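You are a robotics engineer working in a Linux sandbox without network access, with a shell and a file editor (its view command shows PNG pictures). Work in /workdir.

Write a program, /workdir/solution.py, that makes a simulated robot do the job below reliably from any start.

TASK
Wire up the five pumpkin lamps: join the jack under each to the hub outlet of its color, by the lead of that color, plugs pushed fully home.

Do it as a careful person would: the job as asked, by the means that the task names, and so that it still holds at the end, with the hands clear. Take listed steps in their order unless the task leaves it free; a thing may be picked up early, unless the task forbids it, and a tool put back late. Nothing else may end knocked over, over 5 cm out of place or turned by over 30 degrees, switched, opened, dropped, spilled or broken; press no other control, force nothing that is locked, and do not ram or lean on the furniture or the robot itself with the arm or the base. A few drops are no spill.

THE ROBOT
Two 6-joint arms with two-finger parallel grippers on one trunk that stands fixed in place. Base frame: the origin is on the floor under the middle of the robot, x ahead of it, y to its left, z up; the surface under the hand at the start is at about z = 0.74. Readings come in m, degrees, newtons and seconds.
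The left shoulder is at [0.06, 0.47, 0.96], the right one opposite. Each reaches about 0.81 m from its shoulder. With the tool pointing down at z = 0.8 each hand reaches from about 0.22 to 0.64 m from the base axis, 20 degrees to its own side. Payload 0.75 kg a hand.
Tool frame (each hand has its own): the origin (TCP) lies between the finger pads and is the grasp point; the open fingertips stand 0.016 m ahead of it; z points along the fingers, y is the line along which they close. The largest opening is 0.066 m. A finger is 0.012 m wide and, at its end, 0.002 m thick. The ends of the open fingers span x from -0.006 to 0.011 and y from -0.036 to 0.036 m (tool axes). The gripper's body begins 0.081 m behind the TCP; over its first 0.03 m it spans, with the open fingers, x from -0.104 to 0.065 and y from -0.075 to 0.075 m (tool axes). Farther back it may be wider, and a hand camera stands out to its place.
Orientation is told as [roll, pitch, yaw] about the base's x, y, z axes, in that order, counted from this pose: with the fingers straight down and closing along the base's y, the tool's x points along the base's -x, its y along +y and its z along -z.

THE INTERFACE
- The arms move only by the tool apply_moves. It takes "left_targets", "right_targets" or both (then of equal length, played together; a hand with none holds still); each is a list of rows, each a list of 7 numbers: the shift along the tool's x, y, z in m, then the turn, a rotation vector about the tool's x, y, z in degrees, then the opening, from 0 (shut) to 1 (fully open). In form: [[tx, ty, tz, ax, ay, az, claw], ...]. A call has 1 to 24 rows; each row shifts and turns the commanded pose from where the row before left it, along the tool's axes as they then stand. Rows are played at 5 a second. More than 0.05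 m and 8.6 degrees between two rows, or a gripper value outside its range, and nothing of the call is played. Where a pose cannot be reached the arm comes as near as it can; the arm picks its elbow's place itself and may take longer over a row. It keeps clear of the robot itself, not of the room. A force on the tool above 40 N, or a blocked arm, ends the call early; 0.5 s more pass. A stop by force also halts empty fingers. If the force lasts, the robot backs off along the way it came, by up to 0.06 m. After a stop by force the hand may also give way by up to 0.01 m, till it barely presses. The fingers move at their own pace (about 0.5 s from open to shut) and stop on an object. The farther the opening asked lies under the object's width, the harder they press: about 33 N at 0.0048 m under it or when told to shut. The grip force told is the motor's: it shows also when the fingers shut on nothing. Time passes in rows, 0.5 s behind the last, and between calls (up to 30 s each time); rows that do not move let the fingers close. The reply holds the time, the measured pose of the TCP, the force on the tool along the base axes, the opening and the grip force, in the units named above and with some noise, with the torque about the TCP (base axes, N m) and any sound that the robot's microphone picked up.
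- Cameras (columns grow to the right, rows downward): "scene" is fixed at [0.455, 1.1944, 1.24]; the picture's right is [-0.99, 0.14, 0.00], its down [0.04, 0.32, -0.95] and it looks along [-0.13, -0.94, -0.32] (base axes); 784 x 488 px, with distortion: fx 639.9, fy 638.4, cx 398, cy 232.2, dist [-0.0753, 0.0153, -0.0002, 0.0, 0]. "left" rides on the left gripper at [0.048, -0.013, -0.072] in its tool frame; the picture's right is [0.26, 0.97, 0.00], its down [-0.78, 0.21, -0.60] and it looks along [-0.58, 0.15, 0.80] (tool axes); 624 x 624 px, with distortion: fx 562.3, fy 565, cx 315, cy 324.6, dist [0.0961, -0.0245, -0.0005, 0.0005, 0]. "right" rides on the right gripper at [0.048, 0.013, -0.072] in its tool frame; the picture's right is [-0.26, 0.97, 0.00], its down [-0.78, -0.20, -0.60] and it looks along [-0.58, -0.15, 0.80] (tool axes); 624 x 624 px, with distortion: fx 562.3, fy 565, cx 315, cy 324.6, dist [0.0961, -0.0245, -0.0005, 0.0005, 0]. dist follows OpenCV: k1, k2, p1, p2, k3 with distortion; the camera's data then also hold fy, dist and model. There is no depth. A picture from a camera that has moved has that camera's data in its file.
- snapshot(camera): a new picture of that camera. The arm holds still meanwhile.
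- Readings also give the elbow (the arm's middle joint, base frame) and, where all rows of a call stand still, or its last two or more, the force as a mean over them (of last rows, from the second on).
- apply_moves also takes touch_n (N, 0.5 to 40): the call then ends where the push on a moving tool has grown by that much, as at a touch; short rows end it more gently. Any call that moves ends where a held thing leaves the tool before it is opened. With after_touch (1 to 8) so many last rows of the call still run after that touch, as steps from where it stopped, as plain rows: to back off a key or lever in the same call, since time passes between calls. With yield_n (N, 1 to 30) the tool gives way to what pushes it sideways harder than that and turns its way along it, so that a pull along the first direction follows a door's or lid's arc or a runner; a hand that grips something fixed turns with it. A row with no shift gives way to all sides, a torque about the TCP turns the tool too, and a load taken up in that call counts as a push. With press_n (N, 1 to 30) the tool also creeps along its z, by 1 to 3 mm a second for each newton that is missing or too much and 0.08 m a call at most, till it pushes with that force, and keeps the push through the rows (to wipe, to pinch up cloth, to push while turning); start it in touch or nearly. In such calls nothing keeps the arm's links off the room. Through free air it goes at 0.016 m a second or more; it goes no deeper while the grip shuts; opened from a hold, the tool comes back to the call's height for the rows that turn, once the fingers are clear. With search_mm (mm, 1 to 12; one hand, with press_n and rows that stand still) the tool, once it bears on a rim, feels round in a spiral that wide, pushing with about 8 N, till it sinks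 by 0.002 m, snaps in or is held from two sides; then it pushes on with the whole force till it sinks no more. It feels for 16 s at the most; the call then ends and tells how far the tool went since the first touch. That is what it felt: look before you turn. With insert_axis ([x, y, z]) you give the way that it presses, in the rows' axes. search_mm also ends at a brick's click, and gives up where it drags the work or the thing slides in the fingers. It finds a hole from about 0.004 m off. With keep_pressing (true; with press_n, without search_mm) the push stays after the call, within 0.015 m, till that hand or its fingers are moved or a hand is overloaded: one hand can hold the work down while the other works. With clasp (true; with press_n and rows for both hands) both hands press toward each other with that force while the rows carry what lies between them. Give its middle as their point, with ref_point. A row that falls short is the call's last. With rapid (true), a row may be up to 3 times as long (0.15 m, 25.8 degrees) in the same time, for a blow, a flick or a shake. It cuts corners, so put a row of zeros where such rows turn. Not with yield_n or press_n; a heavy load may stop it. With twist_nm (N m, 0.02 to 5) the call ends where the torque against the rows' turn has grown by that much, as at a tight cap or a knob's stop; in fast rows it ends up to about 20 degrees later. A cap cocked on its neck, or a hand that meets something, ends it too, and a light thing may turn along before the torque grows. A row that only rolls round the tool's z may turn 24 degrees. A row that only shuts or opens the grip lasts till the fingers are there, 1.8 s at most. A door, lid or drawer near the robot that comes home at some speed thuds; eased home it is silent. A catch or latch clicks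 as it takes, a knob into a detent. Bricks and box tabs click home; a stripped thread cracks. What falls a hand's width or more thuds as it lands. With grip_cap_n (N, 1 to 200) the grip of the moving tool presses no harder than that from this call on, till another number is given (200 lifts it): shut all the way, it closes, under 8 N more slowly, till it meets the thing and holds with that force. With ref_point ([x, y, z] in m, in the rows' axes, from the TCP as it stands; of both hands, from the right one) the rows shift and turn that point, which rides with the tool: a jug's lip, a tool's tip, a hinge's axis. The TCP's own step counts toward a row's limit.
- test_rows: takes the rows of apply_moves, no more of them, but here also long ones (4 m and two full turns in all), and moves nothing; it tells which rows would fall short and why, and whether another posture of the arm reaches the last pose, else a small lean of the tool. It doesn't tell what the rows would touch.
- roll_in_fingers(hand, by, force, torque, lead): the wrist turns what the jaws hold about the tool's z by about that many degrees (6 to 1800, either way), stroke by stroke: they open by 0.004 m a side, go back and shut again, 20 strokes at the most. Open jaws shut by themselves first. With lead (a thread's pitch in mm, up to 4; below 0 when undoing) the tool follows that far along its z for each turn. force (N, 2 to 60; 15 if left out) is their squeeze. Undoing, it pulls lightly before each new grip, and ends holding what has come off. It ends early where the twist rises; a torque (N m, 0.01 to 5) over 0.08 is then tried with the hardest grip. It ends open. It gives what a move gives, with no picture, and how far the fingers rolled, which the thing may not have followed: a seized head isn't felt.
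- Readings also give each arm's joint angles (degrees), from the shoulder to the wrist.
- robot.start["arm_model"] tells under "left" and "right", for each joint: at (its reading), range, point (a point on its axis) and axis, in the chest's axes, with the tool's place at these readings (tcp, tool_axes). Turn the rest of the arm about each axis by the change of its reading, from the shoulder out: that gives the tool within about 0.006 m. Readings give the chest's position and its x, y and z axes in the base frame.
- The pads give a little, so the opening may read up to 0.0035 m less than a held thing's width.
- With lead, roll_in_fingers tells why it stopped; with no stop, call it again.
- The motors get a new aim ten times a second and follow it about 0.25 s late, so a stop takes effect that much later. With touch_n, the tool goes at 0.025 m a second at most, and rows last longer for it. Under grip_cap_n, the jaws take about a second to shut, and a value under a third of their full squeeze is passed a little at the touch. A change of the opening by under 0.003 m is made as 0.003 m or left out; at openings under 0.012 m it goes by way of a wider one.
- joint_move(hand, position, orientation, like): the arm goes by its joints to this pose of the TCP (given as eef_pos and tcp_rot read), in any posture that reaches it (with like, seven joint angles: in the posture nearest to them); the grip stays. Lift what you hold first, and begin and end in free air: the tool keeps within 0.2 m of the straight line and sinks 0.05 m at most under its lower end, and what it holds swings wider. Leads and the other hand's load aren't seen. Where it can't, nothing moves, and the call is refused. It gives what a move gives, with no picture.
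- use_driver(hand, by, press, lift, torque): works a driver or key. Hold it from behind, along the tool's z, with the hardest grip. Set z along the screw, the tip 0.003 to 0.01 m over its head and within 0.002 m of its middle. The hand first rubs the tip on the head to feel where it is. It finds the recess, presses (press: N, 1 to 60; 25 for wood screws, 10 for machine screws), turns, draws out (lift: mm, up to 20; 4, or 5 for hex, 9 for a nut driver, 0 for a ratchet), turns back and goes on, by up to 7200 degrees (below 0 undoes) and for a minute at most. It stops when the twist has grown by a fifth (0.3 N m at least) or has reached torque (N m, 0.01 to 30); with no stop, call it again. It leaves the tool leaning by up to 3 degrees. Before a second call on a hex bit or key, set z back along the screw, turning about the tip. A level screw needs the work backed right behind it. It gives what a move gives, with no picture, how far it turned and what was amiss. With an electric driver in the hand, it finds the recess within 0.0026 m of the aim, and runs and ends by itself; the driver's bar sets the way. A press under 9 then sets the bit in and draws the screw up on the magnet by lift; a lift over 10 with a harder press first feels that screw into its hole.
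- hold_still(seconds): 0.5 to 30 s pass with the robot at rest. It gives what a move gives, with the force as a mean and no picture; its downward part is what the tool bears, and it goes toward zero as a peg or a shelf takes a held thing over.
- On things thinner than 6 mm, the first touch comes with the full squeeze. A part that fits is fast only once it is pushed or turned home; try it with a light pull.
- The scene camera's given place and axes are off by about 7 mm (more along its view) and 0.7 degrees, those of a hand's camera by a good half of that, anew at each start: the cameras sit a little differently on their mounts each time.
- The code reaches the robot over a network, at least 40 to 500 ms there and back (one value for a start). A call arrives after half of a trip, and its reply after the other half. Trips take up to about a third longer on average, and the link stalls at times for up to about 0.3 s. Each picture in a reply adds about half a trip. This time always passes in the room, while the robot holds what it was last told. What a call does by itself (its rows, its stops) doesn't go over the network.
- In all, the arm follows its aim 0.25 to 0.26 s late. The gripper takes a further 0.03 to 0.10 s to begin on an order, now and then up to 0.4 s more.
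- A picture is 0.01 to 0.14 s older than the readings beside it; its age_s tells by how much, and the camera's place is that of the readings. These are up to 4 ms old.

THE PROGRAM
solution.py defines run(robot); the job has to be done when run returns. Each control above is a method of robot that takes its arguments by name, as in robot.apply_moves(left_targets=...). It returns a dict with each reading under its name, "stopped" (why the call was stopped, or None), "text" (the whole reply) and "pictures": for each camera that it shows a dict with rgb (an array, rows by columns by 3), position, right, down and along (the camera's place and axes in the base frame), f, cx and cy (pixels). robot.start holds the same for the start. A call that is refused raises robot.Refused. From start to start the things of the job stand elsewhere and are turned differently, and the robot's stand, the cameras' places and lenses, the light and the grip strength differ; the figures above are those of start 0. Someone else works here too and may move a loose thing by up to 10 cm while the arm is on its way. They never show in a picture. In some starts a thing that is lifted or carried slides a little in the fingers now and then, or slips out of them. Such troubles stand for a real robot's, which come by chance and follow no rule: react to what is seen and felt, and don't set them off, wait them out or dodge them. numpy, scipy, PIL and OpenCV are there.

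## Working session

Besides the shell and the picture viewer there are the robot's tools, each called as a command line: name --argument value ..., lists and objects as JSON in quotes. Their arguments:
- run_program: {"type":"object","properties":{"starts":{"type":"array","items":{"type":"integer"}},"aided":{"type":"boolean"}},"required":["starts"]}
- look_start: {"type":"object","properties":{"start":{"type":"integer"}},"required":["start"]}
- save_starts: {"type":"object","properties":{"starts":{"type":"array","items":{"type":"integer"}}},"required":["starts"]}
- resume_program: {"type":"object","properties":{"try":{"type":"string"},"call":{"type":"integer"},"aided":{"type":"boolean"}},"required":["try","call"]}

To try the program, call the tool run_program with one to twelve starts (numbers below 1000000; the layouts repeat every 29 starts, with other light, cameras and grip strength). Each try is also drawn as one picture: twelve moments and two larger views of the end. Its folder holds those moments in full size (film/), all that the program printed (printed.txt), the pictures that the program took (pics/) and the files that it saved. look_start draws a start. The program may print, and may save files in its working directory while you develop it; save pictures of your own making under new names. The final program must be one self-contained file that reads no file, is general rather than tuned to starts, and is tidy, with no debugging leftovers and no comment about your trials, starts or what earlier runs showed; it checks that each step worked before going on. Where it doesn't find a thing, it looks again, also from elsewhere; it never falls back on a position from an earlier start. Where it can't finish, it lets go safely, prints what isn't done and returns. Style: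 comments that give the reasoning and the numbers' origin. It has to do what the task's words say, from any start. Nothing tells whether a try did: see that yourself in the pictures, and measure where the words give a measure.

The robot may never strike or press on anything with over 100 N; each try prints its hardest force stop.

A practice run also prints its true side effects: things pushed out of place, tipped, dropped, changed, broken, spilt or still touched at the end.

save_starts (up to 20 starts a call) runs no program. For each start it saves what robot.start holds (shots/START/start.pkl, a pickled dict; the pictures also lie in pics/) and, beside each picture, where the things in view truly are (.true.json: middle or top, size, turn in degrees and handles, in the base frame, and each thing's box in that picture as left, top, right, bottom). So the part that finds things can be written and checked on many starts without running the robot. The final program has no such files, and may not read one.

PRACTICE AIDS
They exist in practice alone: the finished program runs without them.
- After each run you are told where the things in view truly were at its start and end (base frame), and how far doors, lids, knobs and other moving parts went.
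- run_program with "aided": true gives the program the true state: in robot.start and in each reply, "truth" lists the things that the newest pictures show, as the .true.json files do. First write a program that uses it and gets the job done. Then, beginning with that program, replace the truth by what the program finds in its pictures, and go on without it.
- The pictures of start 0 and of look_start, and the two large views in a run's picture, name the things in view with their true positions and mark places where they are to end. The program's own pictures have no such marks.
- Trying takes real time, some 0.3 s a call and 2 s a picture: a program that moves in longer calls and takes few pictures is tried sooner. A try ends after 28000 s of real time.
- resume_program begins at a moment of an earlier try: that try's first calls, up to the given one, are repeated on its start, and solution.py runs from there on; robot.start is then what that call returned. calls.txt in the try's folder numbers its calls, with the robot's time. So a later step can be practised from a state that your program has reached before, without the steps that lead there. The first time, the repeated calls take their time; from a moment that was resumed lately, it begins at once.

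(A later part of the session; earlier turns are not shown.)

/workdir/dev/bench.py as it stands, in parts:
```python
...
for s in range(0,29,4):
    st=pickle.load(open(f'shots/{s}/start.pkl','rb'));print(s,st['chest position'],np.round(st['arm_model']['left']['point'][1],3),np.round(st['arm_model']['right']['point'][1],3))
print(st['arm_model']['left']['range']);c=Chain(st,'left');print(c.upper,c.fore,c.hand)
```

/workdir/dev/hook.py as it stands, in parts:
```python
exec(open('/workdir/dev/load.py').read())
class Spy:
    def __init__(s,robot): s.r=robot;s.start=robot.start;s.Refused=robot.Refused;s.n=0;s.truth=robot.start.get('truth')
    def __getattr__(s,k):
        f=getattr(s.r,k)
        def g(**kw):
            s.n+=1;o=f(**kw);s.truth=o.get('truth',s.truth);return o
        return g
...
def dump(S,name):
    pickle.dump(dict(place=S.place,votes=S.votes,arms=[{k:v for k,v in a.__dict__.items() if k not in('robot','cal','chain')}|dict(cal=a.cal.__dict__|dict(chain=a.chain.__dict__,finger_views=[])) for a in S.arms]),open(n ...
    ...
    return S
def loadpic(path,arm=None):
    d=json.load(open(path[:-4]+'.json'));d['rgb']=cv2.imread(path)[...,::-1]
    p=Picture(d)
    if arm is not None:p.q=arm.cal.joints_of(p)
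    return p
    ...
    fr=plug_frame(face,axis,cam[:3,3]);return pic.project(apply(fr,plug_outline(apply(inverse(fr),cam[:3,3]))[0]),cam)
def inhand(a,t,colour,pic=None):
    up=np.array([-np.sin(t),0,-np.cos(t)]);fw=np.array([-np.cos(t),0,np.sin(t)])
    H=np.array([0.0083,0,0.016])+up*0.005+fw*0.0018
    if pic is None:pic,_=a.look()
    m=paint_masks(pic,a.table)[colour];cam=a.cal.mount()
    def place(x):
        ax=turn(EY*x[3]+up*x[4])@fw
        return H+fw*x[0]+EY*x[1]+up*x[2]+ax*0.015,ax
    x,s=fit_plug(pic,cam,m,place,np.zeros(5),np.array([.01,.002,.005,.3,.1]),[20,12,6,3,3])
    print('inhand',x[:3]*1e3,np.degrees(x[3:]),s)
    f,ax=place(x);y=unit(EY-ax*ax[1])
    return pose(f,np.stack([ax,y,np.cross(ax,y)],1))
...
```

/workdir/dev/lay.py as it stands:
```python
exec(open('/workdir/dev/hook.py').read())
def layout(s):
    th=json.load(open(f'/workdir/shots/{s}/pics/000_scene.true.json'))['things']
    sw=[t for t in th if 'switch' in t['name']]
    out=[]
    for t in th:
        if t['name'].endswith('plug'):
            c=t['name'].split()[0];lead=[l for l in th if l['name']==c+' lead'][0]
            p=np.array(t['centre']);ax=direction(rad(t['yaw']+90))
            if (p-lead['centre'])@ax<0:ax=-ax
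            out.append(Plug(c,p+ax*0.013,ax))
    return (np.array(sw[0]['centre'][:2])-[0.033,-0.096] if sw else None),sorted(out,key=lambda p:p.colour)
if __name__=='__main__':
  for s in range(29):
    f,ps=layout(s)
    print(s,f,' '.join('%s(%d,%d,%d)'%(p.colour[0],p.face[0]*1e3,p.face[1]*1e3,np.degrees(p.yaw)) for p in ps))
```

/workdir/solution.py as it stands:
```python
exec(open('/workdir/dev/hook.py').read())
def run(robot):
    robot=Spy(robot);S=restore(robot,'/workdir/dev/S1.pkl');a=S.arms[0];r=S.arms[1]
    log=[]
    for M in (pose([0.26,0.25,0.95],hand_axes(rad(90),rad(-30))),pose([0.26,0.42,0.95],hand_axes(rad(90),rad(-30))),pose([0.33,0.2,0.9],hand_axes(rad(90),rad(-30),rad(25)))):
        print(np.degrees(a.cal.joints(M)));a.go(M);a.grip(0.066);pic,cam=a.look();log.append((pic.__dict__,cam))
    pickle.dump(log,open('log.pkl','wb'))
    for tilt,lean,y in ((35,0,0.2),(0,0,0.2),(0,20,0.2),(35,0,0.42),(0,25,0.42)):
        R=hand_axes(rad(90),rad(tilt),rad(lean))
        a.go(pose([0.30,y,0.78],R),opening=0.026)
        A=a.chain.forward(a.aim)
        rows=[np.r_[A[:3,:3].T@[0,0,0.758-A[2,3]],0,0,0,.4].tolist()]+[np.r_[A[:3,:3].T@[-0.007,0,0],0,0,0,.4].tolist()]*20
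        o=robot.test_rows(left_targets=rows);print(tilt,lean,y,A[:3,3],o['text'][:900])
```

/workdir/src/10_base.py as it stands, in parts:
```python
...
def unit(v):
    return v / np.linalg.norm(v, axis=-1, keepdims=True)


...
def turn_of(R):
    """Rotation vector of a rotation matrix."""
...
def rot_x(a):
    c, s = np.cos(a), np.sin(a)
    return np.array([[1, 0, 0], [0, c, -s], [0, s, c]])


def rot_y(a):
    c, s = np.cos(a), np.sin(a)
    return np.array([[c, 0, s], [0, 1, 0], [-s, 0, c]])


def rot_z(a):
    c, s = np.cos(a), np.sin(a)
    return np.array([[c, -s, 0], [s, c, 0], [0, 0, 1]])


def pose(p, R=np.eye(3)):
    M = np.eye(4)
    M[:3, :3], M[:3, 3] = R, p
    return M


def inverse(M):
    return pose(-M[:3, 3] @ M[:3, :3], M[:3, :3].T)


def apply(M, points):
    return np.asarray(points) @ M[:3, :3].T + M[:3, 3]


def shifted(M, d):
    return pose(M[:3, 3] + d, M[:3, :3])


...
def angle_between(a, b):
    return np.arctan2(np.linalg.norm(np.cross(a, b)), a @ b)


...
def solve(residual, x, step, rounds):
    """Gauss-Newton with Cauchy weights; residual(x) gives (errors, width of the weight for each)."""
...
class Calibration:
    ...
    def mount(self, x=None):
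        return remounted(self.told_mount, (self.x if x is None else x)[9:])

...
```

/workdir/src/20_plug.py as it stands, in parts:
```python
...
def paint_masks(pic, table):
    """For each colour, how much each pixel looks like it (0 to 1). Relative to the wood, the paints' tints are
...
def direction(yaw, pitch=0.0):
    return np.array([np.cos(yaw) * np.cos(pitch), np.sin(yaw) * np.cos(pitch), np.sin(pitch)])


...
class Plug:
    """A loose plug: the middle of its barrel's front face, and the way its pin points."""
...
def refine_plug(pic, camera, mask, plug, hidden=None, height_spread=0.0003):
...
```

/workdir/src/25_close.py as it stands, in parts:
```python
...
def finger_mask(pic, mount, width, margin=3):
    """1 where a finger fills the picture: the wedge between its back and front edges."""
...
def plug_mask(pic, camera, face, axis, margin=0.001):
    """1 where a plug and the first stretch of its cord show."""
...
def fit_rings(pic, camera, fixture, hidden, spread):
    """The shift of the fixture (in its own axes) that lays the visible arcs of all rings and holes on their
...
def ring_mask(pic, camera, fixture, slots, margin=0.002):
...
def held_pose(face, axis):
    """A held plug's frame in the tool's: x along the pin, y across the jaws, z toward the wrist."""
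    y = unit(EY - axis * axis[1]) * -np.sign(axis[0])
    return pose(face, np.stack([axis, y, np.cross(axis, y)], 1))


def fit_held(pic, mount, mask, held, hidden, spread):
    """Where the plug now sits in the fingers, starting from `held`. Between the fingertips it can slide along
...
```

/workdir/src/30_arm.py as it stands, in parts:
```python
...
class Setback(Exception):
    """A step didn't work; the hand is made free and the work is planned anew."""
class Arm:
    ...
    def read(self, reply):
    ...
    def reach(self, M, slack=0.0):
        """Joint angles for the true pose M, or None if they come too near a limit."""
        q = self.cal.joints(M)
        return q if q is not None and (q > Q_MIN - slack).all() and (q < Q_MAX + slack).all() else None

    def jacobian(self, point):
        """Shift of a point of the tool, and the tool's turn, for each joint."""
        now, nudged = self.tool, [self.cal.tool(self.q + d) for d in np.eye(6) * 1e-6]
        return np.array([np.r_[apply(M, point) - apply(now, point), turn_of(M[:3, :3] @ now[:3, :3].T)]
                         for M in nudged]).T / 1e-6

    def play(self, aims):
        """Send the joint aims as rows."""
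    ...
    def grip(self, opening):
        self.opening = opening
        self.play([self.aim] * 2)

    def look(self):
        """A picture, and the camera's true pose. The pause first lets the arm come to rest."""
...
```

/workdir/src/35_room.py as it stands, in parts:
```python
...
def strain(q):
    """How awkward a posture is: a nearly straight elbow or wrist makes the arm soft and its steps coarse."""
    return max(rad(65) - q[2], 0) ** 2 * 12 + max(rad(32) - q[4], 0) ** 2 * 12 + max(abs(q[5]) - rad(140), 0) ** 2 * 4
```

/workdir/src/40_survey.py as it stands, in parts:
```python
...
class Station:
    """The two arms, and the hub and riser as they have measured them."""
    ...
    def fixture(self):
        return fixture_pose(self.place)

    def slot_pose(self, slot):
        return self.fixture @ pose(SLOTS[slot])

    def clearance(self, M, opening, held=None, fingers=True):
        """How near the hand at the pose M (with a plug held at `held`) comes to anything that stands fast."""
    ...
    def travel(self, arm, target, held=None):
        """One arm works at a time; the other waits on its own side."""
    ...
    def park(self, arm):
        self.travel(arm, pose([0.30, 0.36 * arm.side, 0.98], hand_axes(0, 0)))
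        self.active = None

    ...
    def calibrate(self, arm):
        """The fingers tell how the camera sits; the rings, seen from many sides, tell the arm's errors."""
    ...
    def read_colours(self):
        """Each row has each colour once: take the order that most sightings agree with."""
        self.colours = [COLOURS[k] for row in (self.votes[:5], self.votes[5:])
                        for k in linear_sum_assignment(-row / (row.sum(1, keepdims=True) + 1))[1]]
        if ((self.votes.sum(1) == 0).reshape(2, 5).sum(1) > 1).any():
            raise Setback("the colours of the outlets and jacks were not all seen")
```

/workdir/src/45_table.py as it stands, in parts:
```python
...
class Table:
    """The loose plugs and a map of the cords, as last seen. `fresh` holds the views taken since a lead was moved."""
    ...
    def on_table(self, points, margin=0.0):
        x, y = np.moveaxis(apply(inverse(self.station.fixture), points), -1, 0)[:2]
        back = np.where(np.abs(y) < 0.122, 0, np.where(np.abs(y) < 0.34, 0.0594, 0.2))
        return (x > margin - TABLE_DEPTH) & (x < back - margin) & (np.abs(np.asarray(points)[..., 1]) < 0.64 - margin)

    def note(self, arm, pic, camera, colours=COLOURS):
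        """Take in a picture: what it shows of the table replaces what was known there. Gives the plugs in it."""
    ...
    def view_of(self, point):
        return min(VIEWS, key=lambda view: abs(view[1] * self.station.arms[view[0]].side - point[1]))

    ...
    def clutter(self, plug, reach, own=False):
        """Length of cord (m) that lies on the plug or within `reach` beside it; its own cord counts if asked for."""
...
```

```bash
cd /workdir; cat > src/50_hand.py <<'EOF'


# ---------------------------------------------------------------- grips

# With the wrist tilted back by 35 degrees the hand clears the pumpkins, and its camera sees plug and ring together.
WORK_TILT = rad(35)
PIN_TIP = np.array([PIN_L, 0, 0])
RELEASE_OPENING = 0.024


def nominal_hold(tilt=WORK_TILT, flipped=False, lean=0.0):
    """The frame in the tool's that a plug is meant to have. The fingertips reach 5 mm past its axis, 1 mm short of
    the table (less if the hand leans), and stay 7 mm behind its face, so that they clear the panel at the end."""
    up, ahead = rot_y(tilt) @ -EZ, rot_y(tilt) @ -EX
    depth = min(0.005, (0.0055 - 0.008 * abs(np.sin(lean))) / np.cos(lean))
    middle = TIP_CORNERS.mean(0)
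    axis = -ahead if flipped else ahead
    return held_pose(middle + up * (((TIP_CORNERS - middle) @ up).min() + depth) + axis * 0.0115, axis)


def bite(held):
    """How far the fingertips reach past a held plug's axis."""
    return -apply(inverse(held), TIP_CORNERS)[:, 2].min()


class Grasp:
    """One way for one arm to take a lying plug: `lean` is the hand's roll about the plug's axis."""

    def __init__(self, arm, tilt=WORK_TILT, flipped=False, lean=0.0):
        self.arm, self.lean = arm, lean
        self.hold = nominal_hold(tilt, flipped, lean)
        self.opening = 0.030 if abs(lean) < rad(5) else 0.024
        self.for_plugging = tilt == WORK_TILT and not flipped and abs(lean) < rad(16)
        self.oddness = (lean / rad(18)) ** 2 + flipped + abs(tilt - WORK_TILT)

    def tool(self, plug, above=0.0, opening=2 * BARREL_R):
        """The tool's pose, so far back along its way in; open fingers that lean have to stay higher."""
        under = bite(self.hold) * np.cos(self.lean) + (opening / 2 + FINGER[-1, 3]) * abs(np.sin(self.lean))
        above += max(under - 0.0055, 0) / np.cos(self.lean)
        return pose(plug.face, rot_z(plug.yaw) @ rot_x(self.lean)) @ pose(EZ * above) @ inverse(self.hold)

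    def cost(self, plug, station):
        """None if the arm can't do it."""
        poses = [self.tool(plug, above) for above in (0, 0.03, 0.06)]
        joints = [self.arm.reach(M) for M in poses[::2]]
        if joints[0] is None or joints[1] is None:
            return None
        room = min(station.clearance(M, self.opening) for M in poses)
        if room < 0.004:
            return None
        return self.oddness + strain(joints[0]) / 2 + max(0.012 - room, 0) * 150


def all_grasps(arm):
    return [Grasp(arm, tilt, flipped, lean) for tilt in (WORK_TILT, rad(15), 0, rad(-20)) for flipped in (False, True)
            for lean in rad([0, 8, -8, 15, -15, 22, -22, 28, -28])]


def plugging_pose(jack, held, depth, lean=0.0, above=0.0):
    """The tool's pose that puts the held plug's tip so deep into the jack."""
    return jack @ pose([depth - PIN_L, 0, above], rot_x(lean)) @ inverse(held)


LOOK_DEPTH = -0.028  # from here the barrel shows clear of its ring in the picture
WAY_IN = ((-0.06, 0.035), (LOOK_DEPTH, 0.004), (PIN_L + 0.002, 0.0))  # (depth, height above the jack)


def plugging_lean(station, arm, slot, held):
    """(cost, lean) of the easiest way for this arm to fill the slot, or None. A plug is round, so the hand may
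    lean toward its own shoulder to reach farther."""
    jack, ways = station.slot_pose(slot), []
    for lean in rad(np.arange(-30, 31, 7.5)):
        poses = [plugging_pose(jack, held, depth, lean, above) for depth, above in WAY_IN]
        joints = [arm.reach(M) for M in poses]
        if all(q is not None for q in joints) and station.clearance(poses[-1], 0, fingers=False) > 0.008:
            ways.append((strain(joints[-1]) + (lean / rad(40)) ** 2, lean))
    return min(ways, default=None)


# ---------------------------------------------------------------- pushing a plug home

# A joint that is run through this much has left its dead band and ends at the same side of it each time.
RUN_UP = rad([1, 2.2, 1.5, 2, 1.2, 1.5])
STIFFNESS = np.array([160, 220, 200, 30, 50, 30])  # N m/rad: the motors' torque against their lag


def line_up(arm, jack, held, lean):
    """Bring the pin's tip within a millimetre of the jack's axis, 7 mm before it. Friction forbids small
    corrections, so each one is made with a fresh run-up. Tells how far off the tip still is."""
    def tip(q):
        return apply(inverse(jack) @ arm.cal.tool(q) @ held, PIN_TIP)

    goal = arm.cal.joints(plugging_pose(jack, held, -0.007, lean))
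    for length in (0.015, 0.02, 0.025, 0.03):
        way = goal - arm.cal.joints(plugging_pose(jack, held, -0.007 - length, lean))
        run = np.sign(way) * np.maximum(np.abs(way), RUN_UP)
        if tip(goal - run)[0] < -0.017:
            break
    aim = goal + arm.aim - arm.q - arm.lead + np.sign(run) * DEAD_BAND
    for tries in range(7):
        arm.play([aim - run] * 3 + [aim - run * share for share in np.linspace(7 / 8, 0, 8)])
        off = np.linalg.norm(tip(arm.q)[1:])
        say("   line", tip(arm.q) * 1e3)  #dbg
        if off < 0.001 + 0.0002 * tries:
            break
        aim = aim + (goal - arm.q) * (1 if tries == 0 else 0.6)
    return off


def push_home(arm, jack, held):
    """Feed the plug along the jack's axis until it snaps. A soft arm that is simply told to go deeper sags, and the
    plug buckles in the pinch; so the tip is steered back to the axis after each step, and what it falls short is
    turned into force along that axis alone. Tells whether it snapped; the arm is left without load."""
    step, tip, rest = 0.0012, apply(held, PIN_TIP), arm.aim - arm.q
    to_jack = np.kron(np.eye(2), jack[:3, :3].T)
    last, snapped = None, False
    for _ in range(45):
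        p, J = apply(inverse(jack) @ arm.tool, tip), to_jack @ arm.jacobian(tip)
        push = np.linalg.solve(J.T, STIFFNESS * (arm.aim - arm.q - rest))[0]
        say("   push", p * 1e3, "%.1f" % push, arm.force, arm.width)  #dbg
        # A pin in its hole meets the catch about 4 mm deep; one that bears 12 N short of 1.3 mm stands on the rim.
        if (push > 12 and p[0] < 0.0013) or np.linalg.norm(arm.force) > 36 or p[0] > PIN_L + 0.003:
            break
        if np.linalg.norm(p[1:]) > 0.004 or arm.width < 0.008:
            break
        short = np.clip(step - (p[0] - last), -0.001, 0.002) if last is not None and p[0] > -0.003 else 0
        force = short * (2000 if p[0] > 0.0013 else 1200)  # N for each m that it fell short
        last = p[0]
        try:
            arm.play([arm.aim + np.linalg.solve(J, np.r_[step - 0.7 * short, -0.8 * p[1:], 0, 0, 0]) + J[0] * force / STIFFNESS])
        except Setback:
            return "snap" in arm.text
        if "snap" in arm.text:
            snapped = True
            break
    say("   end", apply(inverse(jack) @ arm.tool, tip) * 1e3, snapped, arm.force)  #dbg
    arm.play([arm.aim, (arm.aim + arm.q + rest) / 2, arm.q + rest])
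    return snapped or "snap" in arm.text
EOF
cat > src/60_work.py <<'EOF'


# ---------------------------------------------------------------- the job

class Wiring:
    """Plug after plug: find it, take it, and plug it in, or lay it down where a better grip can be had."""

    def __init__(self, robot):
        self.station = Station(robot)
        self.table = Table(self.station)
        self.setbacks = np.zeros(len(SLOTS))
        self.holding = None  # (arm, colour, frame in the tool's) while a plug is in a hand

    def name(self, slot):
        return f"{self.station.colours[slot]} {'outlet' if slot < 5 else 'jack'}"

    def open_slots(self):
        return [slot for slot in range(len(SLOTS)) if slot not in self.station.filled]

    def anchor(self, colour):
        """Where this lead's other end is plugged in, if it is."""
        seated = [slot for slot in self.station.filled if self.station.colours[slot] == colour]
        return self.station.slot_pose(seated[0])[:3, 3] if seated else None

    def loose(self, colour):
        wanted = sum(self.station.colours[slot] == colour for slot in self.open_slots())
        return sorted((p for p in self.table.plugs if p.colour == colour), key=lambda p: -p.score)[:wanted]

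    # ------------------------------------------------------------ choosing

    def order(self, slot):
        """Short carries first, since a long one lays its cord over other leads. A jack waits for the outlets below
        it, in front of which its cord will hang, and for its own outlet."""
        station, colour = self.station, self.station.colours[slot]
        waits = slot >= 5 and any(other < 5 and (abs(SLOTS[other, 1] - SLOTS[slot, 1]) < 0.06 or station.colours[other] == colour)
                                  for other in self.open_slots())
        carry = min((np.linalg.norm(p.face - station.slot_pose(slot)[:3, 3]) + 3 * self.table.clutter(p, 0.012)
                     for p in self.loose(colour)), default=3)
        return carry + 2 * waits + 0.1 * max(self.setbacks[slot] - 1, 0) ** 2

    def best_grasp(self, slot, plugs):
        """(plug, grasp, whether it goes straight to the slot), or None. Laying a plug down again costs as much as
        the most awkward plugging."""
        station, ways = self.station, []
        for arm in station.arms:
            plugging = plugging_lean(station, arm, slot, nominal_hold())
            for plug in plugs:
                trouble = 5 * np.linalg.norm(plug.face - station.slot_pose(slot)[:3, 3]) + 40 * self.table.clutter(plug, 0.016, True)
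                for grasp in all_grasps(arm):
                    cost = grasp.cost(plug, station)
                    if cost is not None:
                        direct = grasp.for_plugging and plugging is not None
                        ways.append((trouble + cost + (plugging[0] if direct else 4), plug, grasp, direct))
        return min(ways, key=lambda way: way[0])[1:] if ways else None

    def choose(self):
        """The next slot and how to go about it, from pictures taken since the last lead was moved."""
        table = self.table
        while True:
            slot = min(self.open_slots(), key=self.order)
            plugs = self.loose(self.station.colours[slot])
            way = self.best_grasp(slot, plugs)
            lacking = [s for s in self.open_slots() if not self.loose(self.station.colours[s])]
            if lacking:
                views = sorted(VIEWS, key=lambda view: (self.station.arms[view[0]] is not self.station.active, view))
            elif way is None:
                views = [table.view_of(p.middle) for p in plugs]
            else:
                views = [table.view_of(way[0].middle)] + [view for view in VIEWS if view[1] < 0.1 and not way[2]]
            views = [view for view in views if view not in table.fresh]
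            if not views:
                return slot, way
            table.look(views[0])

    # ------------------------------------------------------------ taking and laying down

    def see_again(self, grasp, plug, above):
        """Hover over the plug and measure it anew: it may have been moved meanwhile."""
        arm = grasp.arm
        pic, camera = arm.look()
        found = self.table.note(arm, pic, camera, [plug.colour])
        near = [p for p in found if np.linalg.norm(p.middle - plug.middle) < 0.02 and p.axis @ plug.axis > 0.8]
        say("  seen", above, near, "was", plug)  #dbg
        if not near:
            self.table.plugs = [p for p in self.table.plugs if p is not plug]
            raise Setback(f"the {plug.colour} plug is no longer where it was")
        hidden = finger_mask(pic, arm.cal.mount(), arm.width)
        plug = refine_plug(pic, camera, paint_masks(pic, arm.table)[plug.colour], near[0], hidden, 0.002)
        say("  fine", plug)  #dbg
        if grasp.cost(plug, self.station) is None:
            raise Setback(f"the {plug.colour} plug needs another grip")
        return plug

    def descend(self, arm, target):
        """Down to the table in short steps; friction leaves the hand high after a long one."""
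        for above in (0.008, 0.002, 0, 0, 0, 0):
            error = arm.tool[:3, 3] - target[:3, 3]
            if not above and error[2] < 0.0007 and np.linalg.norm(error[:2]) < 0.002:
                break
            if error[2] > above + 0.002 or not above:
                arm.go(shifted(target, EZ * above), step=0.005)
        say("  down", (arm.tool[:3, 3] - target[:3, 3]) * 1e3, arm.force)  #dbg

    def take(self, plug, grasp):
        station, arm = self.station, grasp.arm
        arm.opening = grasp.opening
        station.travel(arm, grasp.tool(plug, 0.06))
        plug = self.see_again(grasp, plug, 0.06)
        arm.go(grasp.tool(plug, 0.022), step=0.015)
        plug = self.see_again(grasp, plug, 0.022)
        self.descend(arm, grasp.tool(plug, 0, grasp.opening))
        if abs(grasp.lean) > rad(10):
            arm.grip(0.017)
            self.descend(arm, grasp.tool(plug, 0, 0.017))
        arm.grip(0)
        self.table.fresh.clear()
        say("  width", arm.width)  #dbg
        # A barrel alone reads 11 mm, as the pads give a little.
        if not 0.009 < arm.width < 0.017:
            raise Setback(f"the fingers missed the {plug.colour} plug")
        self.holding = (arm, plug.colour, grasp.hold)
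        self.table.plugs = [p for p in self.table.plugs if p.colour != plug.colour or np.linalg.norm(p.middle - plug.middle) > 0.015]
        # A cord that may be taut is eased by lifting toward its other end.
        anchor, lifted = self.anchor(plug.colour), grasp.tool(plug, 0.06)
        if anchor is not None and np.linalg.norm(anchor - plug.face) > 0.35:
            eased = shifted(lifted, 0.02 * unit((anchor - plug.face) * [1, 1, 0]))
            if arm.reach(eased) is not None and station.clearance(eased, arm.width) > 0.008:
                lifted = eased
        arm.go(lifted, step=0.015)
        self.check_hold()

    def check_hold(self):
        arm, colour, _ = self.holding
        if arm.width < 0.006:
            self.holding = None
            raise Setback(f"the {colour} plug slipped out of the fingers")

    def measure_hold(self, first):
        """A picture of the plug in the fingers. Gives it, the camera's pose and whether the plug was made out."""
        arm, colour, held = self.holding
        station = self.station
        pic, camera = arm.look()
        self.check_hold()
        rings = [slot for slot in range(len(SLOTS)) if station.colours[slot] == colour]
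        hidden = ring_mask(pic, camera, station.fixture, rings) | finger_mask(pic, arm.cal.mount(), arm.width, 0)
        spread = [0.01, 0.002, 0.004, 0.5, 0.1] if first else [0.004, 0.0005, 0.001, 0.5, 0.03]
        now, score = fit_held(pic, arm.cal.mount(), paint_masks(pic, arm.table)[colour], held, hidden, np.array(spread))
        say("  held", (inverse(nominal_hold()) @ now)[:3, 3] * 1e3, np.degrees(turn_of((inverse(nominal_hold()) @ now)[:3, :3])), "bite %.1f score %.2f w %.4f" % (bite(now) * 1e3, score, arm.width))  #dbg
        if score > 0.45:
            self.holding = (arm, colour, now)
        return pic, camera, score > 0.45

    def fit_to_plug_in(self):
        """Whether the plug sits so that a hard push will neither turn it nor bring the fingers to the panel."""
        arm, _, held = self.holding
        behind = -apply(inverse(held), TIP_CORNERS)[:, 0].max()
        return (arm.width < 0.0125 and angle_between(held[:3, 0], nominal_hold()[:3, 0]) < rad(12)
                and 0.0025 < behind < 0.015 and bite(held) > 0.002)

    def laying_pose(self, spot, above=0.0):
        """The tool's pose with the held plug level over the spot, and the fingertips off the table."""
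        held = self.holding[2]
        above += max(bite(held) - BARREL_R, 0) + 0.001
        return pose(spot.face + EZ * above, rot_z(spot.yaw)) @ inverse(held)

    def laying_spot(self, slot):
        """A bare place within the cord's length from which an arm can take the plug straight to its slot."""
        station, (arm, colour, held) = self.station, self.holding
        takers = [(Grasp(a), plugging_lean(station, a, slot, nominal_hold())) for a in station.arms]
        takers = [(grasp, plugging[0]) for grasp, plugging in takers if plugging is not None]
        anchor, here = self.anchor(colour), arm.tool @ held
        source = anchor if anchor is not None else here[:3, 3] - 0.2 * here[:3, 0]
        spots = []
        for x in station.place[0] - np.arange(0.08, 0.21, 0.02):
            for y in np.arange(-0.36, 0.361, 0.02):
                for yaw in rad(np.arange(-120, 121, 20)):
                    spot = Plug(colour, np.array([x, y, LYING_Z]), direction(yaw))
                    q = arm.reach(self.laying_pose(spot))
                    if (q is None or not self.table.on_table(spot.face - spot.axis * TAIL_L, 0.05)
                            or (anchor is not None and np.linalg.norm(spot.face - anchor) > 0.38)):
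                        continue
                    taking = [(grasp.arm.reach(grasp.tool(spot)), cost) for grasp, cost in takers]
                    cost = min((strain(t) + cost for t, cost in taking if t is not None), default=10)
                    # A plug that points away from its cord's other end has no loop of it close by.
                    cost += (strain(q) / 2 + 0.2 * abs(q[5] - arm.q[5]) + 2 * np.linalg.norm(spot.face - station.slot_pose(slot)[:3, 3])
                             - 0.4 * spot.axis @ unit(spot.face - source)
                             + 60 * self.table.clutter(spot, 0.018) + 15 * self.table.clutter(spot, 0.035))
                    spots.append((cost, spot))
        for cost, spot in sorted(spots, key=lambda s: s[0]):
            poses = [self.laying_pose(spot, above) for above in (0, 0.05)]
            if all(arm.reach(M) is not None and station.clearance(M, 0.03) > 0.015 for M in poses):
                if cost > 10 or any(grasp.cost(spot, station) is not None for grasp, _ in takers):
                    say("  spot", spot, cost)  #dbg
                    return spot
        raise Setback(f"no room to lay the {colour} plug down")

    def lay_down(self, slot):
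        station, (arm, colour, held) = self.station, self.holding
        spot = self.laying_spot(slot)
        down, up = self.laying_pose(spot), self.laying_pose(spot, 0.05)
        station.travel(arm, up, held)
        self.check_hold()
        arm.go(shifted(down, EZ * 0.015), step=0.015)
        self.descend(arm, down)
        arm.grip(RELEASE_OPENING)
        self.holding = None
        arm.go(up, step=0.02)
        self.table.plugs.append(spot)
        self.table.fresh.clear()

    # ------------------------------------------------------------ plugging in

    def plug_in(self, slot):
        """Tells whether the held plug went home; if not, it is still in the hand."""
        station, (arm, colour, _) = self.station, self.holding
        jack = station.slot_pose(slot)
        if not self.measure_hold(True)[2]:
            return False
        for tries, offset in enumerate(([0, 0], [0, 0], [0, 0.0012], [0, -0.0012])):
            held = self.holding[2]
            way = plugging_lean(station, arm, slot, held)
            if way is None or not self.fit_to_plug_in():
                return False
            lean = way[1]
            far, near, _ = (plugging_pose(jack, held, depth, lean, above) for depth, above in WAY_IN)
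            if tries == 0:
                station.travel(arm, far, held)
                self.check_hold()
                arm.go(near, step=0.015)
                pic, camera, seen = self.measure_hold(False)
                held = self.holding[2]
                if plugging_lean(station, arm, slot, held) is None or not self.fit_to_plug_in():
                    return False
            hidden = (finger_mask(pic, arm.cal.mount(), arm.width)
                      | plug_mask(pic, arm.cal.mount(), held[:3, 3], held[:3, 0]))
            shift, agreeing = fit_rings(pic, camera, station.fixture, hidden, np.full(3, 0.004))
            say("  rings", shift * 1e3, agreeing, "lean %.0f" % np.degrees(lean), np.degrees(arm.q))  #dbg
            seen_jack = jack @ pose(shift * (agreeing[slot] > 20) + [0, *offset])
            if line_up(arm, seen_jack, held, lean) < 0.0025 and push_home(arm, seen_jack, held):
                station.filled.add(slot)
                self.let_go(arm)
                arm.look()  #dbg
                return True
            arm.go(plugging_pose(jack, held, -0.012, lean), near, step=0.005)
            pic, camera, seen = self.measure_hold(False)
            if not seen:
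                return False
        return False

    def let_go(self, arm):
        """Open, and draw the fingers back along themselves and up, away from the cord."""
        arm.grip(RELEASE_OPENING)
        self.holding = None
        M = arm.tool
        arm.go(shifted(M, -0.02 * M[:3, 2]), shifted(M, -0.04 * M[:3, 2] + 0.02 * EZ), step=0.01)

    def back_off(self, slot):
        """After a setback: nothing in the hand, and the hand clear of the table and the fixture."""
        arm = self.station.active
        if arm is None:
            return
        if self.holding is None and arm.opening < RELEASE_OPENING:
            arm.grip(RELEASE_OPENING)
        M = arm.tool
        ways = [shifted(M, d) for d in (0.05 * EZ, -0.05 * M[:3, 2], 0.04 * (EZ - EX), 0.04 * (EZ + EX))]
        ways = [N for N in ways if arm.reach(N, rad(6)) is not None]
        if ways and (M[2, 3] < 0.79 or self.station.clearance(M, arm.width) < 0.02):
            arm.go(max(ways, key=lambda N: min(self.station.clearance(N, arm.width), 0.02)), step=0.015)
        if self.holding is not None:
            self.lay_down(slot)

    def step(self):
        slot, way = self.choose()
        say("== slot", slot, self.name(slot), way and (way[0], way[1].arm.hand, way[1].hold[:3, 0], "lean %.0f" % np.degrees(way[1].lean), way[2]))  #dbg
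        try:
            if way is None:
                raise Setback(f"no grip found for the {self.name(slot)}")
            plug, grasp, direct = way
            self.take(plug, grasp)
            if direct and self.plug_in(slot):
                print(f"The {self.name(slot)} is plugged.")
            elif direct:
                raise Setback(f"the plug didn't go into the {self.name(slot)}")
            else:
                self.lay_down(slot)
        except Setback as why:
            print(f"Setback: {why}.")
            self.setbacks[slot] += 1
            self.table.fresh.clear()
            self.back_off(slot)

    def prepare(self):
        station = self.station
        for arm in station.arms:
            station.park(arm)
        for arm in station.arms:
            station.calibrate(arm)
        station.read_colours()
        say(station.colours)  #dbg
        for view in VIEWS[3:] + VIEWS[:3]:
            self.table.look(view)

    def work(self):
        for _ in range(30):
            mark(self)  #dbg
            if not self.open_slots() or self.setbacks.sum() > 8:
                break
            self.step()
        if self.station.active is not None:
            self.station.park(self.station.active)


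def run(robot):
    robot = Spy(robot)  #dbg
    job = Wiring(robot)
    job.prepare()
    job.work()
    print("Not done:", [job.name(slot) for slot in job.open_slots()])
EOF
cat > dev/dbg.py <<'EOF'
import pickle,time,io,json
np.set_printoptions(precision=1,suppress=True,linewidth=250)
N=[0,0.0]
class Spy:
    def __init__(s,robot): s.r=robot;s.start=robot.start;s.Refused=robot.Refused
    def __getattr__(s,k):
        f=getattr(s.r,k)
        def g(**kw):
            o=f(**kw);N[0]+=1;N[1]=o.get('time',N[1]);return o
        return g
def say(*a):print('[%d]'%N[0],*a,flush=True)
Plug.__repr__=lambda p:'%s(%.1f,%.1f,%.1f,%.0f|%.2f)'%(p.colour[0],*(p.face*1e3),np.degrees(p.yaw),p.score)
def odd(arm):
    t=[l for l in arm.text.split('\n') if not l.startswith(('left_','right_','chest','left j','right j','time'))]
    if t:say('  !!',t)
class _P(pickle.Pickler):
    def persistent_id(s,o):
        if isinstance(o,Spy):return 'robot'
        if isinstance(o,type) and globals().get(o.__name__) is o and o.__name__[0].isupper() and o.__name__ in _OWN:return o.__name__
    def reducer_override(s,o):
        if type(o).__name__ in _OWN and not isinstance(o,type):
            d=dict(o.__dict__)
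            if 'finger_views' in d:d['finger_views']=[]
            return (getattr,(type(o),'blank')),None
        return NotImplemented
_OWN=('Wiring','Station','Table','Arm','Calibration','Chain','Plug','Grasp')
def _flat(o,seen):
    if isinstance(o,Spy):return ('@robot',)
    if type(o).__name__ in _OWN:
        if id(o) not in seen:
            seen[id(o)]=[type(o).__name__,None]
            seen[id(o)][1]={k:([] if k=='finger_views' else _flat(v,seen)) for k,v in o.__dict__.items()}
        return ('@obj',id(o))
    if type(o) in(list,tuple):return type(o)(_flat(v,seen) for v in o)
    return o
def mark(job):
    import gzip
    seen={};root=_flat(job,seen);pickle.dump((root,seen,N[0]),gzip.open('state_%d.pkl'%N[0],'wb'));say('mark t=%.0f'%N[1],sorted(job.station.filled))
def unmark(name,robot=None):
    import gzip
    root,seen,N[0]=pickle.load(gzip.open(name,'rb'));objs={k:object.__new__(globals()[v[0]]) for k,v in seen.items()}
    def un(o):
        if type(o) is tuple and o and isinstance(o[0],str) and o[0]=='@robot':return robot
        if type(o) is tuple and o and isinstance(o[0],str) and o[0]=='@obj':return objs[o[1]]
        if type(o) in(list,tuple):return type(o)(un(v) for v in o)
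        return o
    for k,v in seen.items():objs[k].__dict__.update({a:un(b) for a,b in v[1].items()})
    return un(root)
EOF
python3 - <<'EOF'
s=open('/workdir/dev/dbg.py').read()
a=s.index('class _P');b=s.index('_OWN=(')
open('/workdir/dev/dbg.py','w').write(s[:a]+s[b:])
EOF
cat > build.py <<'EOF'
"""build.py            dev build;   build.py final   tidy build;   build.py STATE.pkl [code]   resume build"""
import glob,sys
src=''.join(open(f).read() for f in sorted(glob.glob('/workdir/src/*.py')))
if sys.argv[1:]==['final']:
    src=''.join(l for l in src.splitlines(True) if not l.rstrip().endswith('#dbg'))
else:
    src+='\n'+open('/workdir/dev/dbg.py').read()
    if sys.argv[1:]:
        code=sys.argv[2] if sys.argv[2:] else 'job.work()'
        src+='\ndef run(robot):\n    robot=Spy(robot);job=unmark(%r,robot)\n'%('/workdir/'+sys.argv[1])+''.join('    '+l+'\n' for l in code.split('\n'))
compile(src,'solution.py','exec');open('/workdir/solution.py','w').write(src)
EOF
cat > dev/load.py <<'EOF'
import glob
for _f in sorted(glob.glob('/workdir/src/*.py'))+['/workdir/dev/dbg.py']: exec(compile(open(_f).read(),_f,'exec'))
EOF
python3 - <<'EOF'
s=open('/workdir/dev/hook.py').read()
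a=s.index('class Spy');b=s.index('def loadpic');c=s.index('def inhand')
open('/workdir/dev/hook.py','w').write(s[:a]+s[b:c])
EOF
cat > dev/plan0.py <<'EOF'
exec(open('/workdir/dev/lay.py').read().split("if __name__")[0])
class R:pass
for s in range(29):
    r=R();r.start=pickle.load(open(f'shots/{s}/start.pkl','rb'))
    job=Wiring(r);S=job.station;f,ps=layout(s);S.place=np.r_[f,0]
    S.colours=['white','yellow','purple','orange','green','yellow','purple','white','green','orange']
    out=[];t0=time.time()
    if s in(0,1,3,7,13,16):print('  plugging',[[ (lambda w:w and (round(w[0],1),round(np.degrees(w[1]))))(plugging_lean(S,a,k,nominal_hold())) for a in S.arms] for k in range(10)])
    for p in ps:
        slot=S.colours.index(p.colour);w=job.best_grasp(slot,[p])
        out.append(p.colour[0]+':'+('NONE' if w is None else '%s%s%d/%d%s'%(w[1].arm.hand[0],'f' if w[1].hold[0,0]>0 else '',round(np.degrees(np.arcsin(abs(w[1].hold[2,0])))),round(np.degrees(w[1].lean)),'' if w[2] else '*')))
    print(s,' '.join(out),'%.1fs'%(time.time()-t0),[a.tool[:3,3].round(2).tolist() for a in S.arms])
EOF
python3 dev/plan0.py | sed 's/np.float64//g'
```

```text
  plugging [[((1.1), -30), ((0.0), 0)], [((0.4), -22), ((0.0), 0)], [((0.0), -7), ((0.0), 7)], [((0.0), 0), ((0.4), 22)], [((0.0), 0), ((1.1), 30)], [None, ((0.0), -7)], [None, ((0.0), 0)], [((0.3), -15), ((0.3), 15)], [((0.0), 0), None], [((0.0), 7), None]]
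0 g:l35/0 g:l15/8* o:r35/-15 o:r35/0 p:l15/8* p:rf35/15* w:r35/15 w:r35/8 y:l35/8 y:l35/0 2.0s [[0.31, 0.16, 1.09], [0.33, -0.12, 1.02]]
  plugging [[((0.4), -22), ((0.0), 0)], [((0.0), -7), ((0.0), 7)], [((0.0), 0), ((0.4), 22)], [((0.0), 0), ((1.2), 30)], [((0.0), 0), None], [None, ((0.0), 0)], [None, ((0.0), 0)], [((0.0), -7), ((1.6), 22)], [((0.0), 0), None], [((0.1), 7), None]]
1 g:l35/0 g:l15/22* o:r35/-8 o:r35/0 p:l35/0 p:l35/0 w:r35/-15 w:r35/-15 y:l35/0 y:l35/0 2.0s [[0.35, 0.22, 1.05], [0.28, -0.09, 1.05]]
2 g:l35/-8 g:l35/0 o:r35/-15 o:r35/0 p:r35/0 p:r35/15 w:r20/-8* w:r0/-28* y:l35/8 y:l35/0 1.7s [[0.34, 0.11, 1.03], [0.27, -0.11, 1.07]]
  plugging [[((0.1), -15), ((0.0), 0)], [((0.0), 0), ((0.0), 0)], [((0.0), 0), ((0.1), 15)], [((0.0), 0), ((0.6), 22)], [((0.0), 0), None], [None, ((0.0), -7)], [((1.3), -22), ((0.0), 0)], [((0.0), 0), ((0.4), 22)], [((0.0), 0), None], [((0.1), 15), None]]
3 g:l35/-8 g:l35/0 o:r35/-15 o:r35/-8 p:l35/8 p:l35/15 w:r35/0 w:r35/-8 y:l0/15* y:l35/15 2.1s [[0.44, 0.31, 1.02], [0.34, -0.08, 0.99]]
4 g:l35/-8 g:l35/0 o:r35/-8 o:r35/-8 p:l35/0 p:l35/8 w:r35/0 w:r35/0 y:l35/8 y:l35/0 2.0s [[0.31, 0.17, 1.05], [0.33, -0.13, 1.05]]
5 g:l35/0 g:l35/0 o:r35/0 o:r35/0 p:l35/-8 p:l35/0 w:r35/0 w:r35/0 y:l35/8 y:l35/8 1.9s [[0.4, 0.29, 1.02], [0.34, -0.09, 0.97]]
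6 g:l35/-15 g:l35/0 o:r35/-15 o:r35/-8 p:l35/0 p:l35/0 w:r35/-8 w:r15/-15* y:l35/8 y:l35/0 2.1s [[0.31, 0.18, 1.08], [0.34, -0.09, 0.97]]
  plugging [[None, ((0.0), 0)], [((0.6), -22), ((0.0), 0)], [((0.1), -15), ((0.0), 0)], [((0.0), 0), ((0.0), 0)], [((0.0), 0), ((0.1), 15)], [None, ((0.1), -15)], [None, ((0.0), 0)], [((0.4), -22), ((0.0), 0)], [((0.0), 0), ((1.3), 22)], [((0.0), 7), None]]
7 g:l35/-8 g:l35/0 p:r35/0 p:r35/8 w:r35/-8 w:r35/-8 y:NONE y:l0/15* 1.7s [[0.28, 0.09, 1.07], [0.37, -0.2, 1.0]]
8 g:l35/0 g:l35/0 o:r35/-8 o:r35/0 p:l35/8 p:r0/-8* w:r35/0 w:r35/0 y:l35/8 y:l35/0 2.1s [[0.35, 0.07, 1.0], [0.29, -0.2, 1.09]]
9 g:l0/-8* g:l35/-15 o:r35/-8 o:r35/0 p:l35/0 p:l35/0 w:r0/-8* w:r20/-15* y:l35/8 y:l35/0 2.2s [[0.26, 0.13, 1.09], [0.27, -0.09, 1.06]]
10 g:l35/0 g:l35/0 o:r35/0 o:r35/0 p:l35/0 p:l35/-8 w:r35/-8 w:r0/-8* y:l35/8 y:l35/8 2.0s [[0.27, 0.09, 1.08], [0.27, -0.1, 1.08]]
11 g:l35/-8 g:l35/15 o:r35/-15 o:r35/0 p:r35/-8 p:r0/0* w:r35/-15 w:r15/-28* y:l35/8 y:l35/0 1.6s [[0.34, 0.08, 1.0], [0.4, -0.27, 1.03]]
12 g:l35/0 g:l0/22* o:r35/-8 o:r35/0 p:r35/0 p:r35/0 w:r35/-8 w:r15/-22* y:l35/0 y:l35/0 1.6s [[0.32, 0.16, 1.07], [0.31, -0.17, 1.06]]
  plugging [[None, ((0.0), -7)], [None, ((0.0), 0)], [((1.3), -30), ((0.0), 0)], [((0.4), -22), ((0.0), 0)], [((0.0), -7), ((0.0), 7)], [None, ((0.2), -15)], [None, ((0.0), -7)], [None, ((0.0), 0)], [((0.1), -7), ((0.7), 22)], [((0.0), 0), None]]
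13 g:l35/0 g:l35/0 o:r35/0 o:r35/0 p:r35/0 p:r35/8 w:r35/0 w:r35/0 y:l35/8* y:l35/8* 2.7s [[0.34, 0.08, 0.97], [0.42, -0.3, 1.06]]
14 g:l35/8 g:l15/22* o:r35/0 o:r35/0 p:rf15/8* p:r20/28* w:r35/0 w:r35/0 y:l35/8 y:l35/0 1.6s [[0.3, 0.18, 1.07], [0.27, -0.1, 1.08]]
15 g:l35/0 g:l35/0 o:r35/0 o:r35/0 p:l35/0 p:l35/0 w:r35/0 w:r35/0 y:l35/8 y:l35/8 1.7s [[0.26, 0.12, 1.08], [0.37, -0.19, 1.01]]
  plugging [[None, ((0.0), -7)], [None, ((0.0), 0)], [((0.7), -22), ((0.0), 0)], [((0.1), -15), ((0.0), 0)], [((0.0), 0), ((0.0), 0)], [None, ((0.2), -15)], [None, ((0.0), -7)], [None, ((0.0), 0)], [((0.0), 0), ((0.2), 15)], [((0.0), 0), None]]
16 g:l35/-8 g:l35/0 o:r35/-15 o:r35/-8 p:r35/0 p:r0/0* w:r35/0 w:r35/-8 y:l0/15* y:l15/8* 2.1s [[0.35, 0.05, 0.97], [0.37, -0.27, 1.05]]
17 g:l35/0 g:l0/0* o:r35/-8 o:r35/-8 p:l35/0 p:l35/8 w:r35/0 w:r35/0 y:l35/8 y:l35/0 2.1s [[0.39, 0.29, 1.01], [0.34, -0.09, 1.01]]
18 g:l35/-8 g:l35/0 o:r35/-8 o:r35/0 p:r35/0 p:r35/8 w:r35/-15 w:r35/-22* y:l0/8* y:l35/0 2.4s [[0.34, 0.08, 1.02], [0.31, -0.18, 1.07]]
19 g:l35/15 g:NONE o:r35/-8 o:r35/-8 p:l35/0 p:l35/8 w:r35/-15 w:r0/-15* y:l35/8 y:l35/0 1.7s [[0.37, 0.26, 1.01], [0.27, -0.09, 1.07]]
20 g:l35/0 g:l35/0 o:r20/-8* o:r35/-15 p:l0/8* p:rf35/15* w:r35/-15 w:r35/-15 y:l0/8* y:l35/8 1.6s [[0.36, 0.21, 1.02], [0.28, -0.06, 1.05]]
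21 g:l35/0 g:l35/8 o:r35/0 o:r35/0 p:r35/0 p:r35/8 w:r35/0 w:r35/0 y:l35/15 y:l35/0 1.7s [[0.28, 0.09, 1.07], [0.42, -0.27, 1.01]]
22 g:l35/0 g:l0/8* o:r35/-8 o:r35/0 p:l35/8 p:l35/-15 w:r35/8 w:r35/0 y:l35/15 y:l35/0 2.1s [[0.35, 0.22, 1.01], [0.34, -0.1, 1.01]]
23 g:l35/0 g:l35/0 o:r35/-8 o:r35/0 p:l35/0 p:l35/0 w:r35/0 w:r35/0 y:l35/8 y:l35/8 2.2s [[0.39, 0.14, 0.97], [0.33, -0.13, 1.03]]
24 g:l35/0 g:l35/15 o:r35/0 o:r35/0 p:r15/15* p:rf0/28* w:r35/0 w:r35/0 y:l35/0 y:l35/0 2.0s [[0.32, 0.15, 1.07], [0.27, -0.11, 1.07]]
25 g:l35/0 g:l35/8 o:r35/-15 o:r35/-8 p:l35/-8 p:l35/0 w:r35/8 w:r35/8 y:l35/8 y:l35/0 2.2s [[0.37, 0.19, 1.02], [0.34, -0.08, 0.97]]
26 g:l35/8 g:l20/22* o:r35/-8 o:r35/0 p:l35/0 p:l35/0 w:r35/0 w:r35/0 y:l35/8 y:l35/0 2.1s [[0.37, 0.2, 1.02], [0.26, -0.12, 1.07]]
27 g:l35/-8 g:l35/0 o:r35/0 o:r35/0 p:r35/0 p:r35/0 w:r35/8 w:r35/0 y:l20/8* y:l35/8 2.0s [[0.34, 0.1, 0.97], [0.44, -0.29, 1.0]]
28 g:l35/0 g:l35/0 o:r35/-8 o:r35/0 p:l35/0 p:l35/8 w:r35/0 w:r35/-8 y:l35/8 y:l35/8 2.1s [[0.37, 0.19, 1.02], [0.32, -0.16, 1.04]]
```

```bash
cd /workdir; python3 build.py
```

```text
(no output)
```

run_program --starts '[1]'

```text
start 1: the program ran to its end; ended at 658 s after 484 calls; force stops 0; side effects: none; picture: runs/019_start1/film.png
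truly, at the start (base frame, m): orange lead middle [0.301, -0.183, 0.742]; orange lead plug middle [0.275, -0.325, 0.746], turned 176.0 degrees; orange lead plug middle [0.317, -0.327, 0.746], turned 174.0 degrees; green lead middle [0.506, 0.347, 0.742]; green lead plug middle [0.442, 0.217, 0.746], turned -5.0 degrees; green lead plug middle [0.482, 0.204, 0.746], turned 156.0 degrees; white lead middle [0.461, -0.303, 0.742]; white lead plug middle [0.466, -0.159, 0.746], turned 11.0 degrees; white lead plug middle [0.507, -0.166, 0.746], turned 164.0 degrees; purple lead middle [0.338, 0.033, 0.742]; purple lead plug middle [0.345, -0.111, 0.746], turned -172.0 degrees; purple lead plug middle [0.386, -0.103, 0.746], turned -173.0 degrees; yellow lead middle [0.39, 0.261, 0.742]; yellow lead plug middle [0.377, 0.405, 0.746], turned 173.0 degrees; yellow lead plug middle [0.419, 0.403, 0.746], turned 173.0 degrees; battery hub switch middle [0.523, -0.046, 0.802], slid to 0.012 (shut 0.0, open 0.012)
truly, at the end (base frame, m): orange lead middle [0.223, -0.057, 0.735]; orange lead plug middle [0.275, -0.227, 0.746], turned -163.0 degrees; orange lead plug middle [0.379, 0.016, 0.746], turned -71.0 degrees; green lead middle [0.418, 0.241, 0.763]; green lead plug middle [0.476, 0.146, 0.77], turned 99.0 degrees; green lead plug middle [0.537, 0.18, 0.824], turned -100.0 degrees; white lead middle [0.416, -0.219, 0.742]; white lead plug middle [0.415, -0.034, 0.746], turned 177.0 degrees; purple lead middle [0.319, 0.089, 0.745]; purple lead plug middle [0.335, -0.059, 0.746], turned -178.0 degrees; purple lead plug middle [0.476, 0.05, 0.769], turned -113.0 degrees; yellow lead middle [0.411, 0.119, 0.758]; yellow lead plug middle [0.476, 0.003, 0.77], turned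 -65.0 degrees; yellow lead plug middle [0.393, 0.323, 0.746], turned 7.0 degrees; battery hub switch middle [0.523, -0.046, 0.802], slid to 0.012 (shut 0.0, open 0.012)
truly, parts that move: battery hub switch slides from 0 (shut) to 12 (open) mm: 12 at the start, 12 to 12 on the way, 12 at the end
o(316.7,-340.5,747.0,-92|0.90)
[425]   fine o(316.5,-340.8,746.1,-92|0.84)
[428]   down [ 0.3  0.  -0.6] [0.7 0.5 1.4]
[429]   width 0.011
[432]   held [-0.9 -0.2  1.1] [-0.   1.7 -0.8] bite 6.5 score 0.36 w 0.0110
Setback: the plug didn't go into the orange outlet.
[432]   spot o(392.7,20.0,746.0,20|1.00) 0.23904200223230232
[436]   down [-1.1 -0.9 -1.5] [ 0.3 -0.6  3.7]
[438] mark t=575 [1, 2, 4, 8]
[442] view (0, 0.09) [p(342.5,-72.5,746.0,-67|1.00), o(392.8,17.4,745.9,19|0.92), w(415.7,-23.7,746.1,95|0.82)]
[442] == slot 3 orange outlet (o(392.8,17.4,745.9,19|0.92), 'left', array([-0.8,  0. ,  0.6]), 'lean 0', True)
[445]   seen 0.06 [] was o(392.8,17.4,745.9,19|0.92)
Setback: the orange plug is no longer where it was.
[445] mark t=588 [1, 2, 4, 8]
[448] view (0, 0.29) [y(395.1,334.5,746.0,96|1.00)]
[452] view (1, 0.29) [w(512.8,-153.1,745.9,87|0.96)]
[452] == slot 3 orange outlet (o(275.0,-339.1,746.1,-92|0.85), 'right', array([-0.8,  0. ,  0.6]), 'lean -8', True)
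[455]   seen 0.06 [] was o(275.0,-339.1,746.1,-92|0.85)
Setback: the orange plug is no longer where it was.
[455] mark t=605 [1, 2, 4, 8]
[458] view (1, 0.09) [p(342.9,-72.5,745.9,-68|1.00), o(394.5,17.1,746.0,18|0.96), w(416.2,-23.7,746.0,95|0.94), o(280.5,-240.1,745.9,-74|0.94), w(513.0,-153.4,746.0,87|0.92)]
[462] view (0, 0.09) [p(342.5,-72.7,746.0,-68|1.00), o(392.9,17.3,745.9,18|0.96), w(415.8,-23.7,746.1,95|0.90)]
[462] == slot 3 orange outlet (o(392.9,17.3,745.9,18|0.96), 'left', array([-0.8,  0. ,  0.6]), 'lean 0', True)
[465]   seen 0.06 [] was o(392.9,17.3,745.9,18|0.96)
Setback: the orange plug is no longer where it was.
[465] mark t=624 [1, 2, 4, 8]
[468] view (0, 0.29) [y(395.0,334.0,746.0,96|1.00)]
[471] view (0, 0.09) [p(342.5,-72.6,746.0,-67|1.00), o(392.8,17.3,745.9,18|0.94), w(415.8,-24.5,746.1,95|0.90)]
[475] view (1, 0.09) [p(342.7,-72.6,745.9,-68|0.98), w(416.1,-23.9,746.0,95|0.96), o(280.5,-240.4,745.9,-73|0.96), o(394.2,16.9,746.0,18|0.94), w(512.9,-153.7,746.0,87|0.86), w(510.1,-88.0,745.9,178|0.68)]
[475] == slot 5 yellow jack (y(395.0,334.0,746.0,96|1.00), 'left', array([-0.8,  0. ,  0.6]), 'lean 0', False)
[479]   seen 0.06 [y(395.2,332.7,746.1,96|0.53)] was y(395.0,334.0,746.0,96|1.00)
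[479]   fine y(395.5,331.4,747.5,96|0.57)
[482]   seen 0.022 [] was y(395.5,331.4,747.5,96|0.57)
Setback: the yellow plug is no longer where it was.
[483] mark t=654 [1, 2, 4, 8]
Not done: ['white outlet', 'orange outlet', 'yellow jack', 'purple jack', 'white jack', 'orange jack']
```

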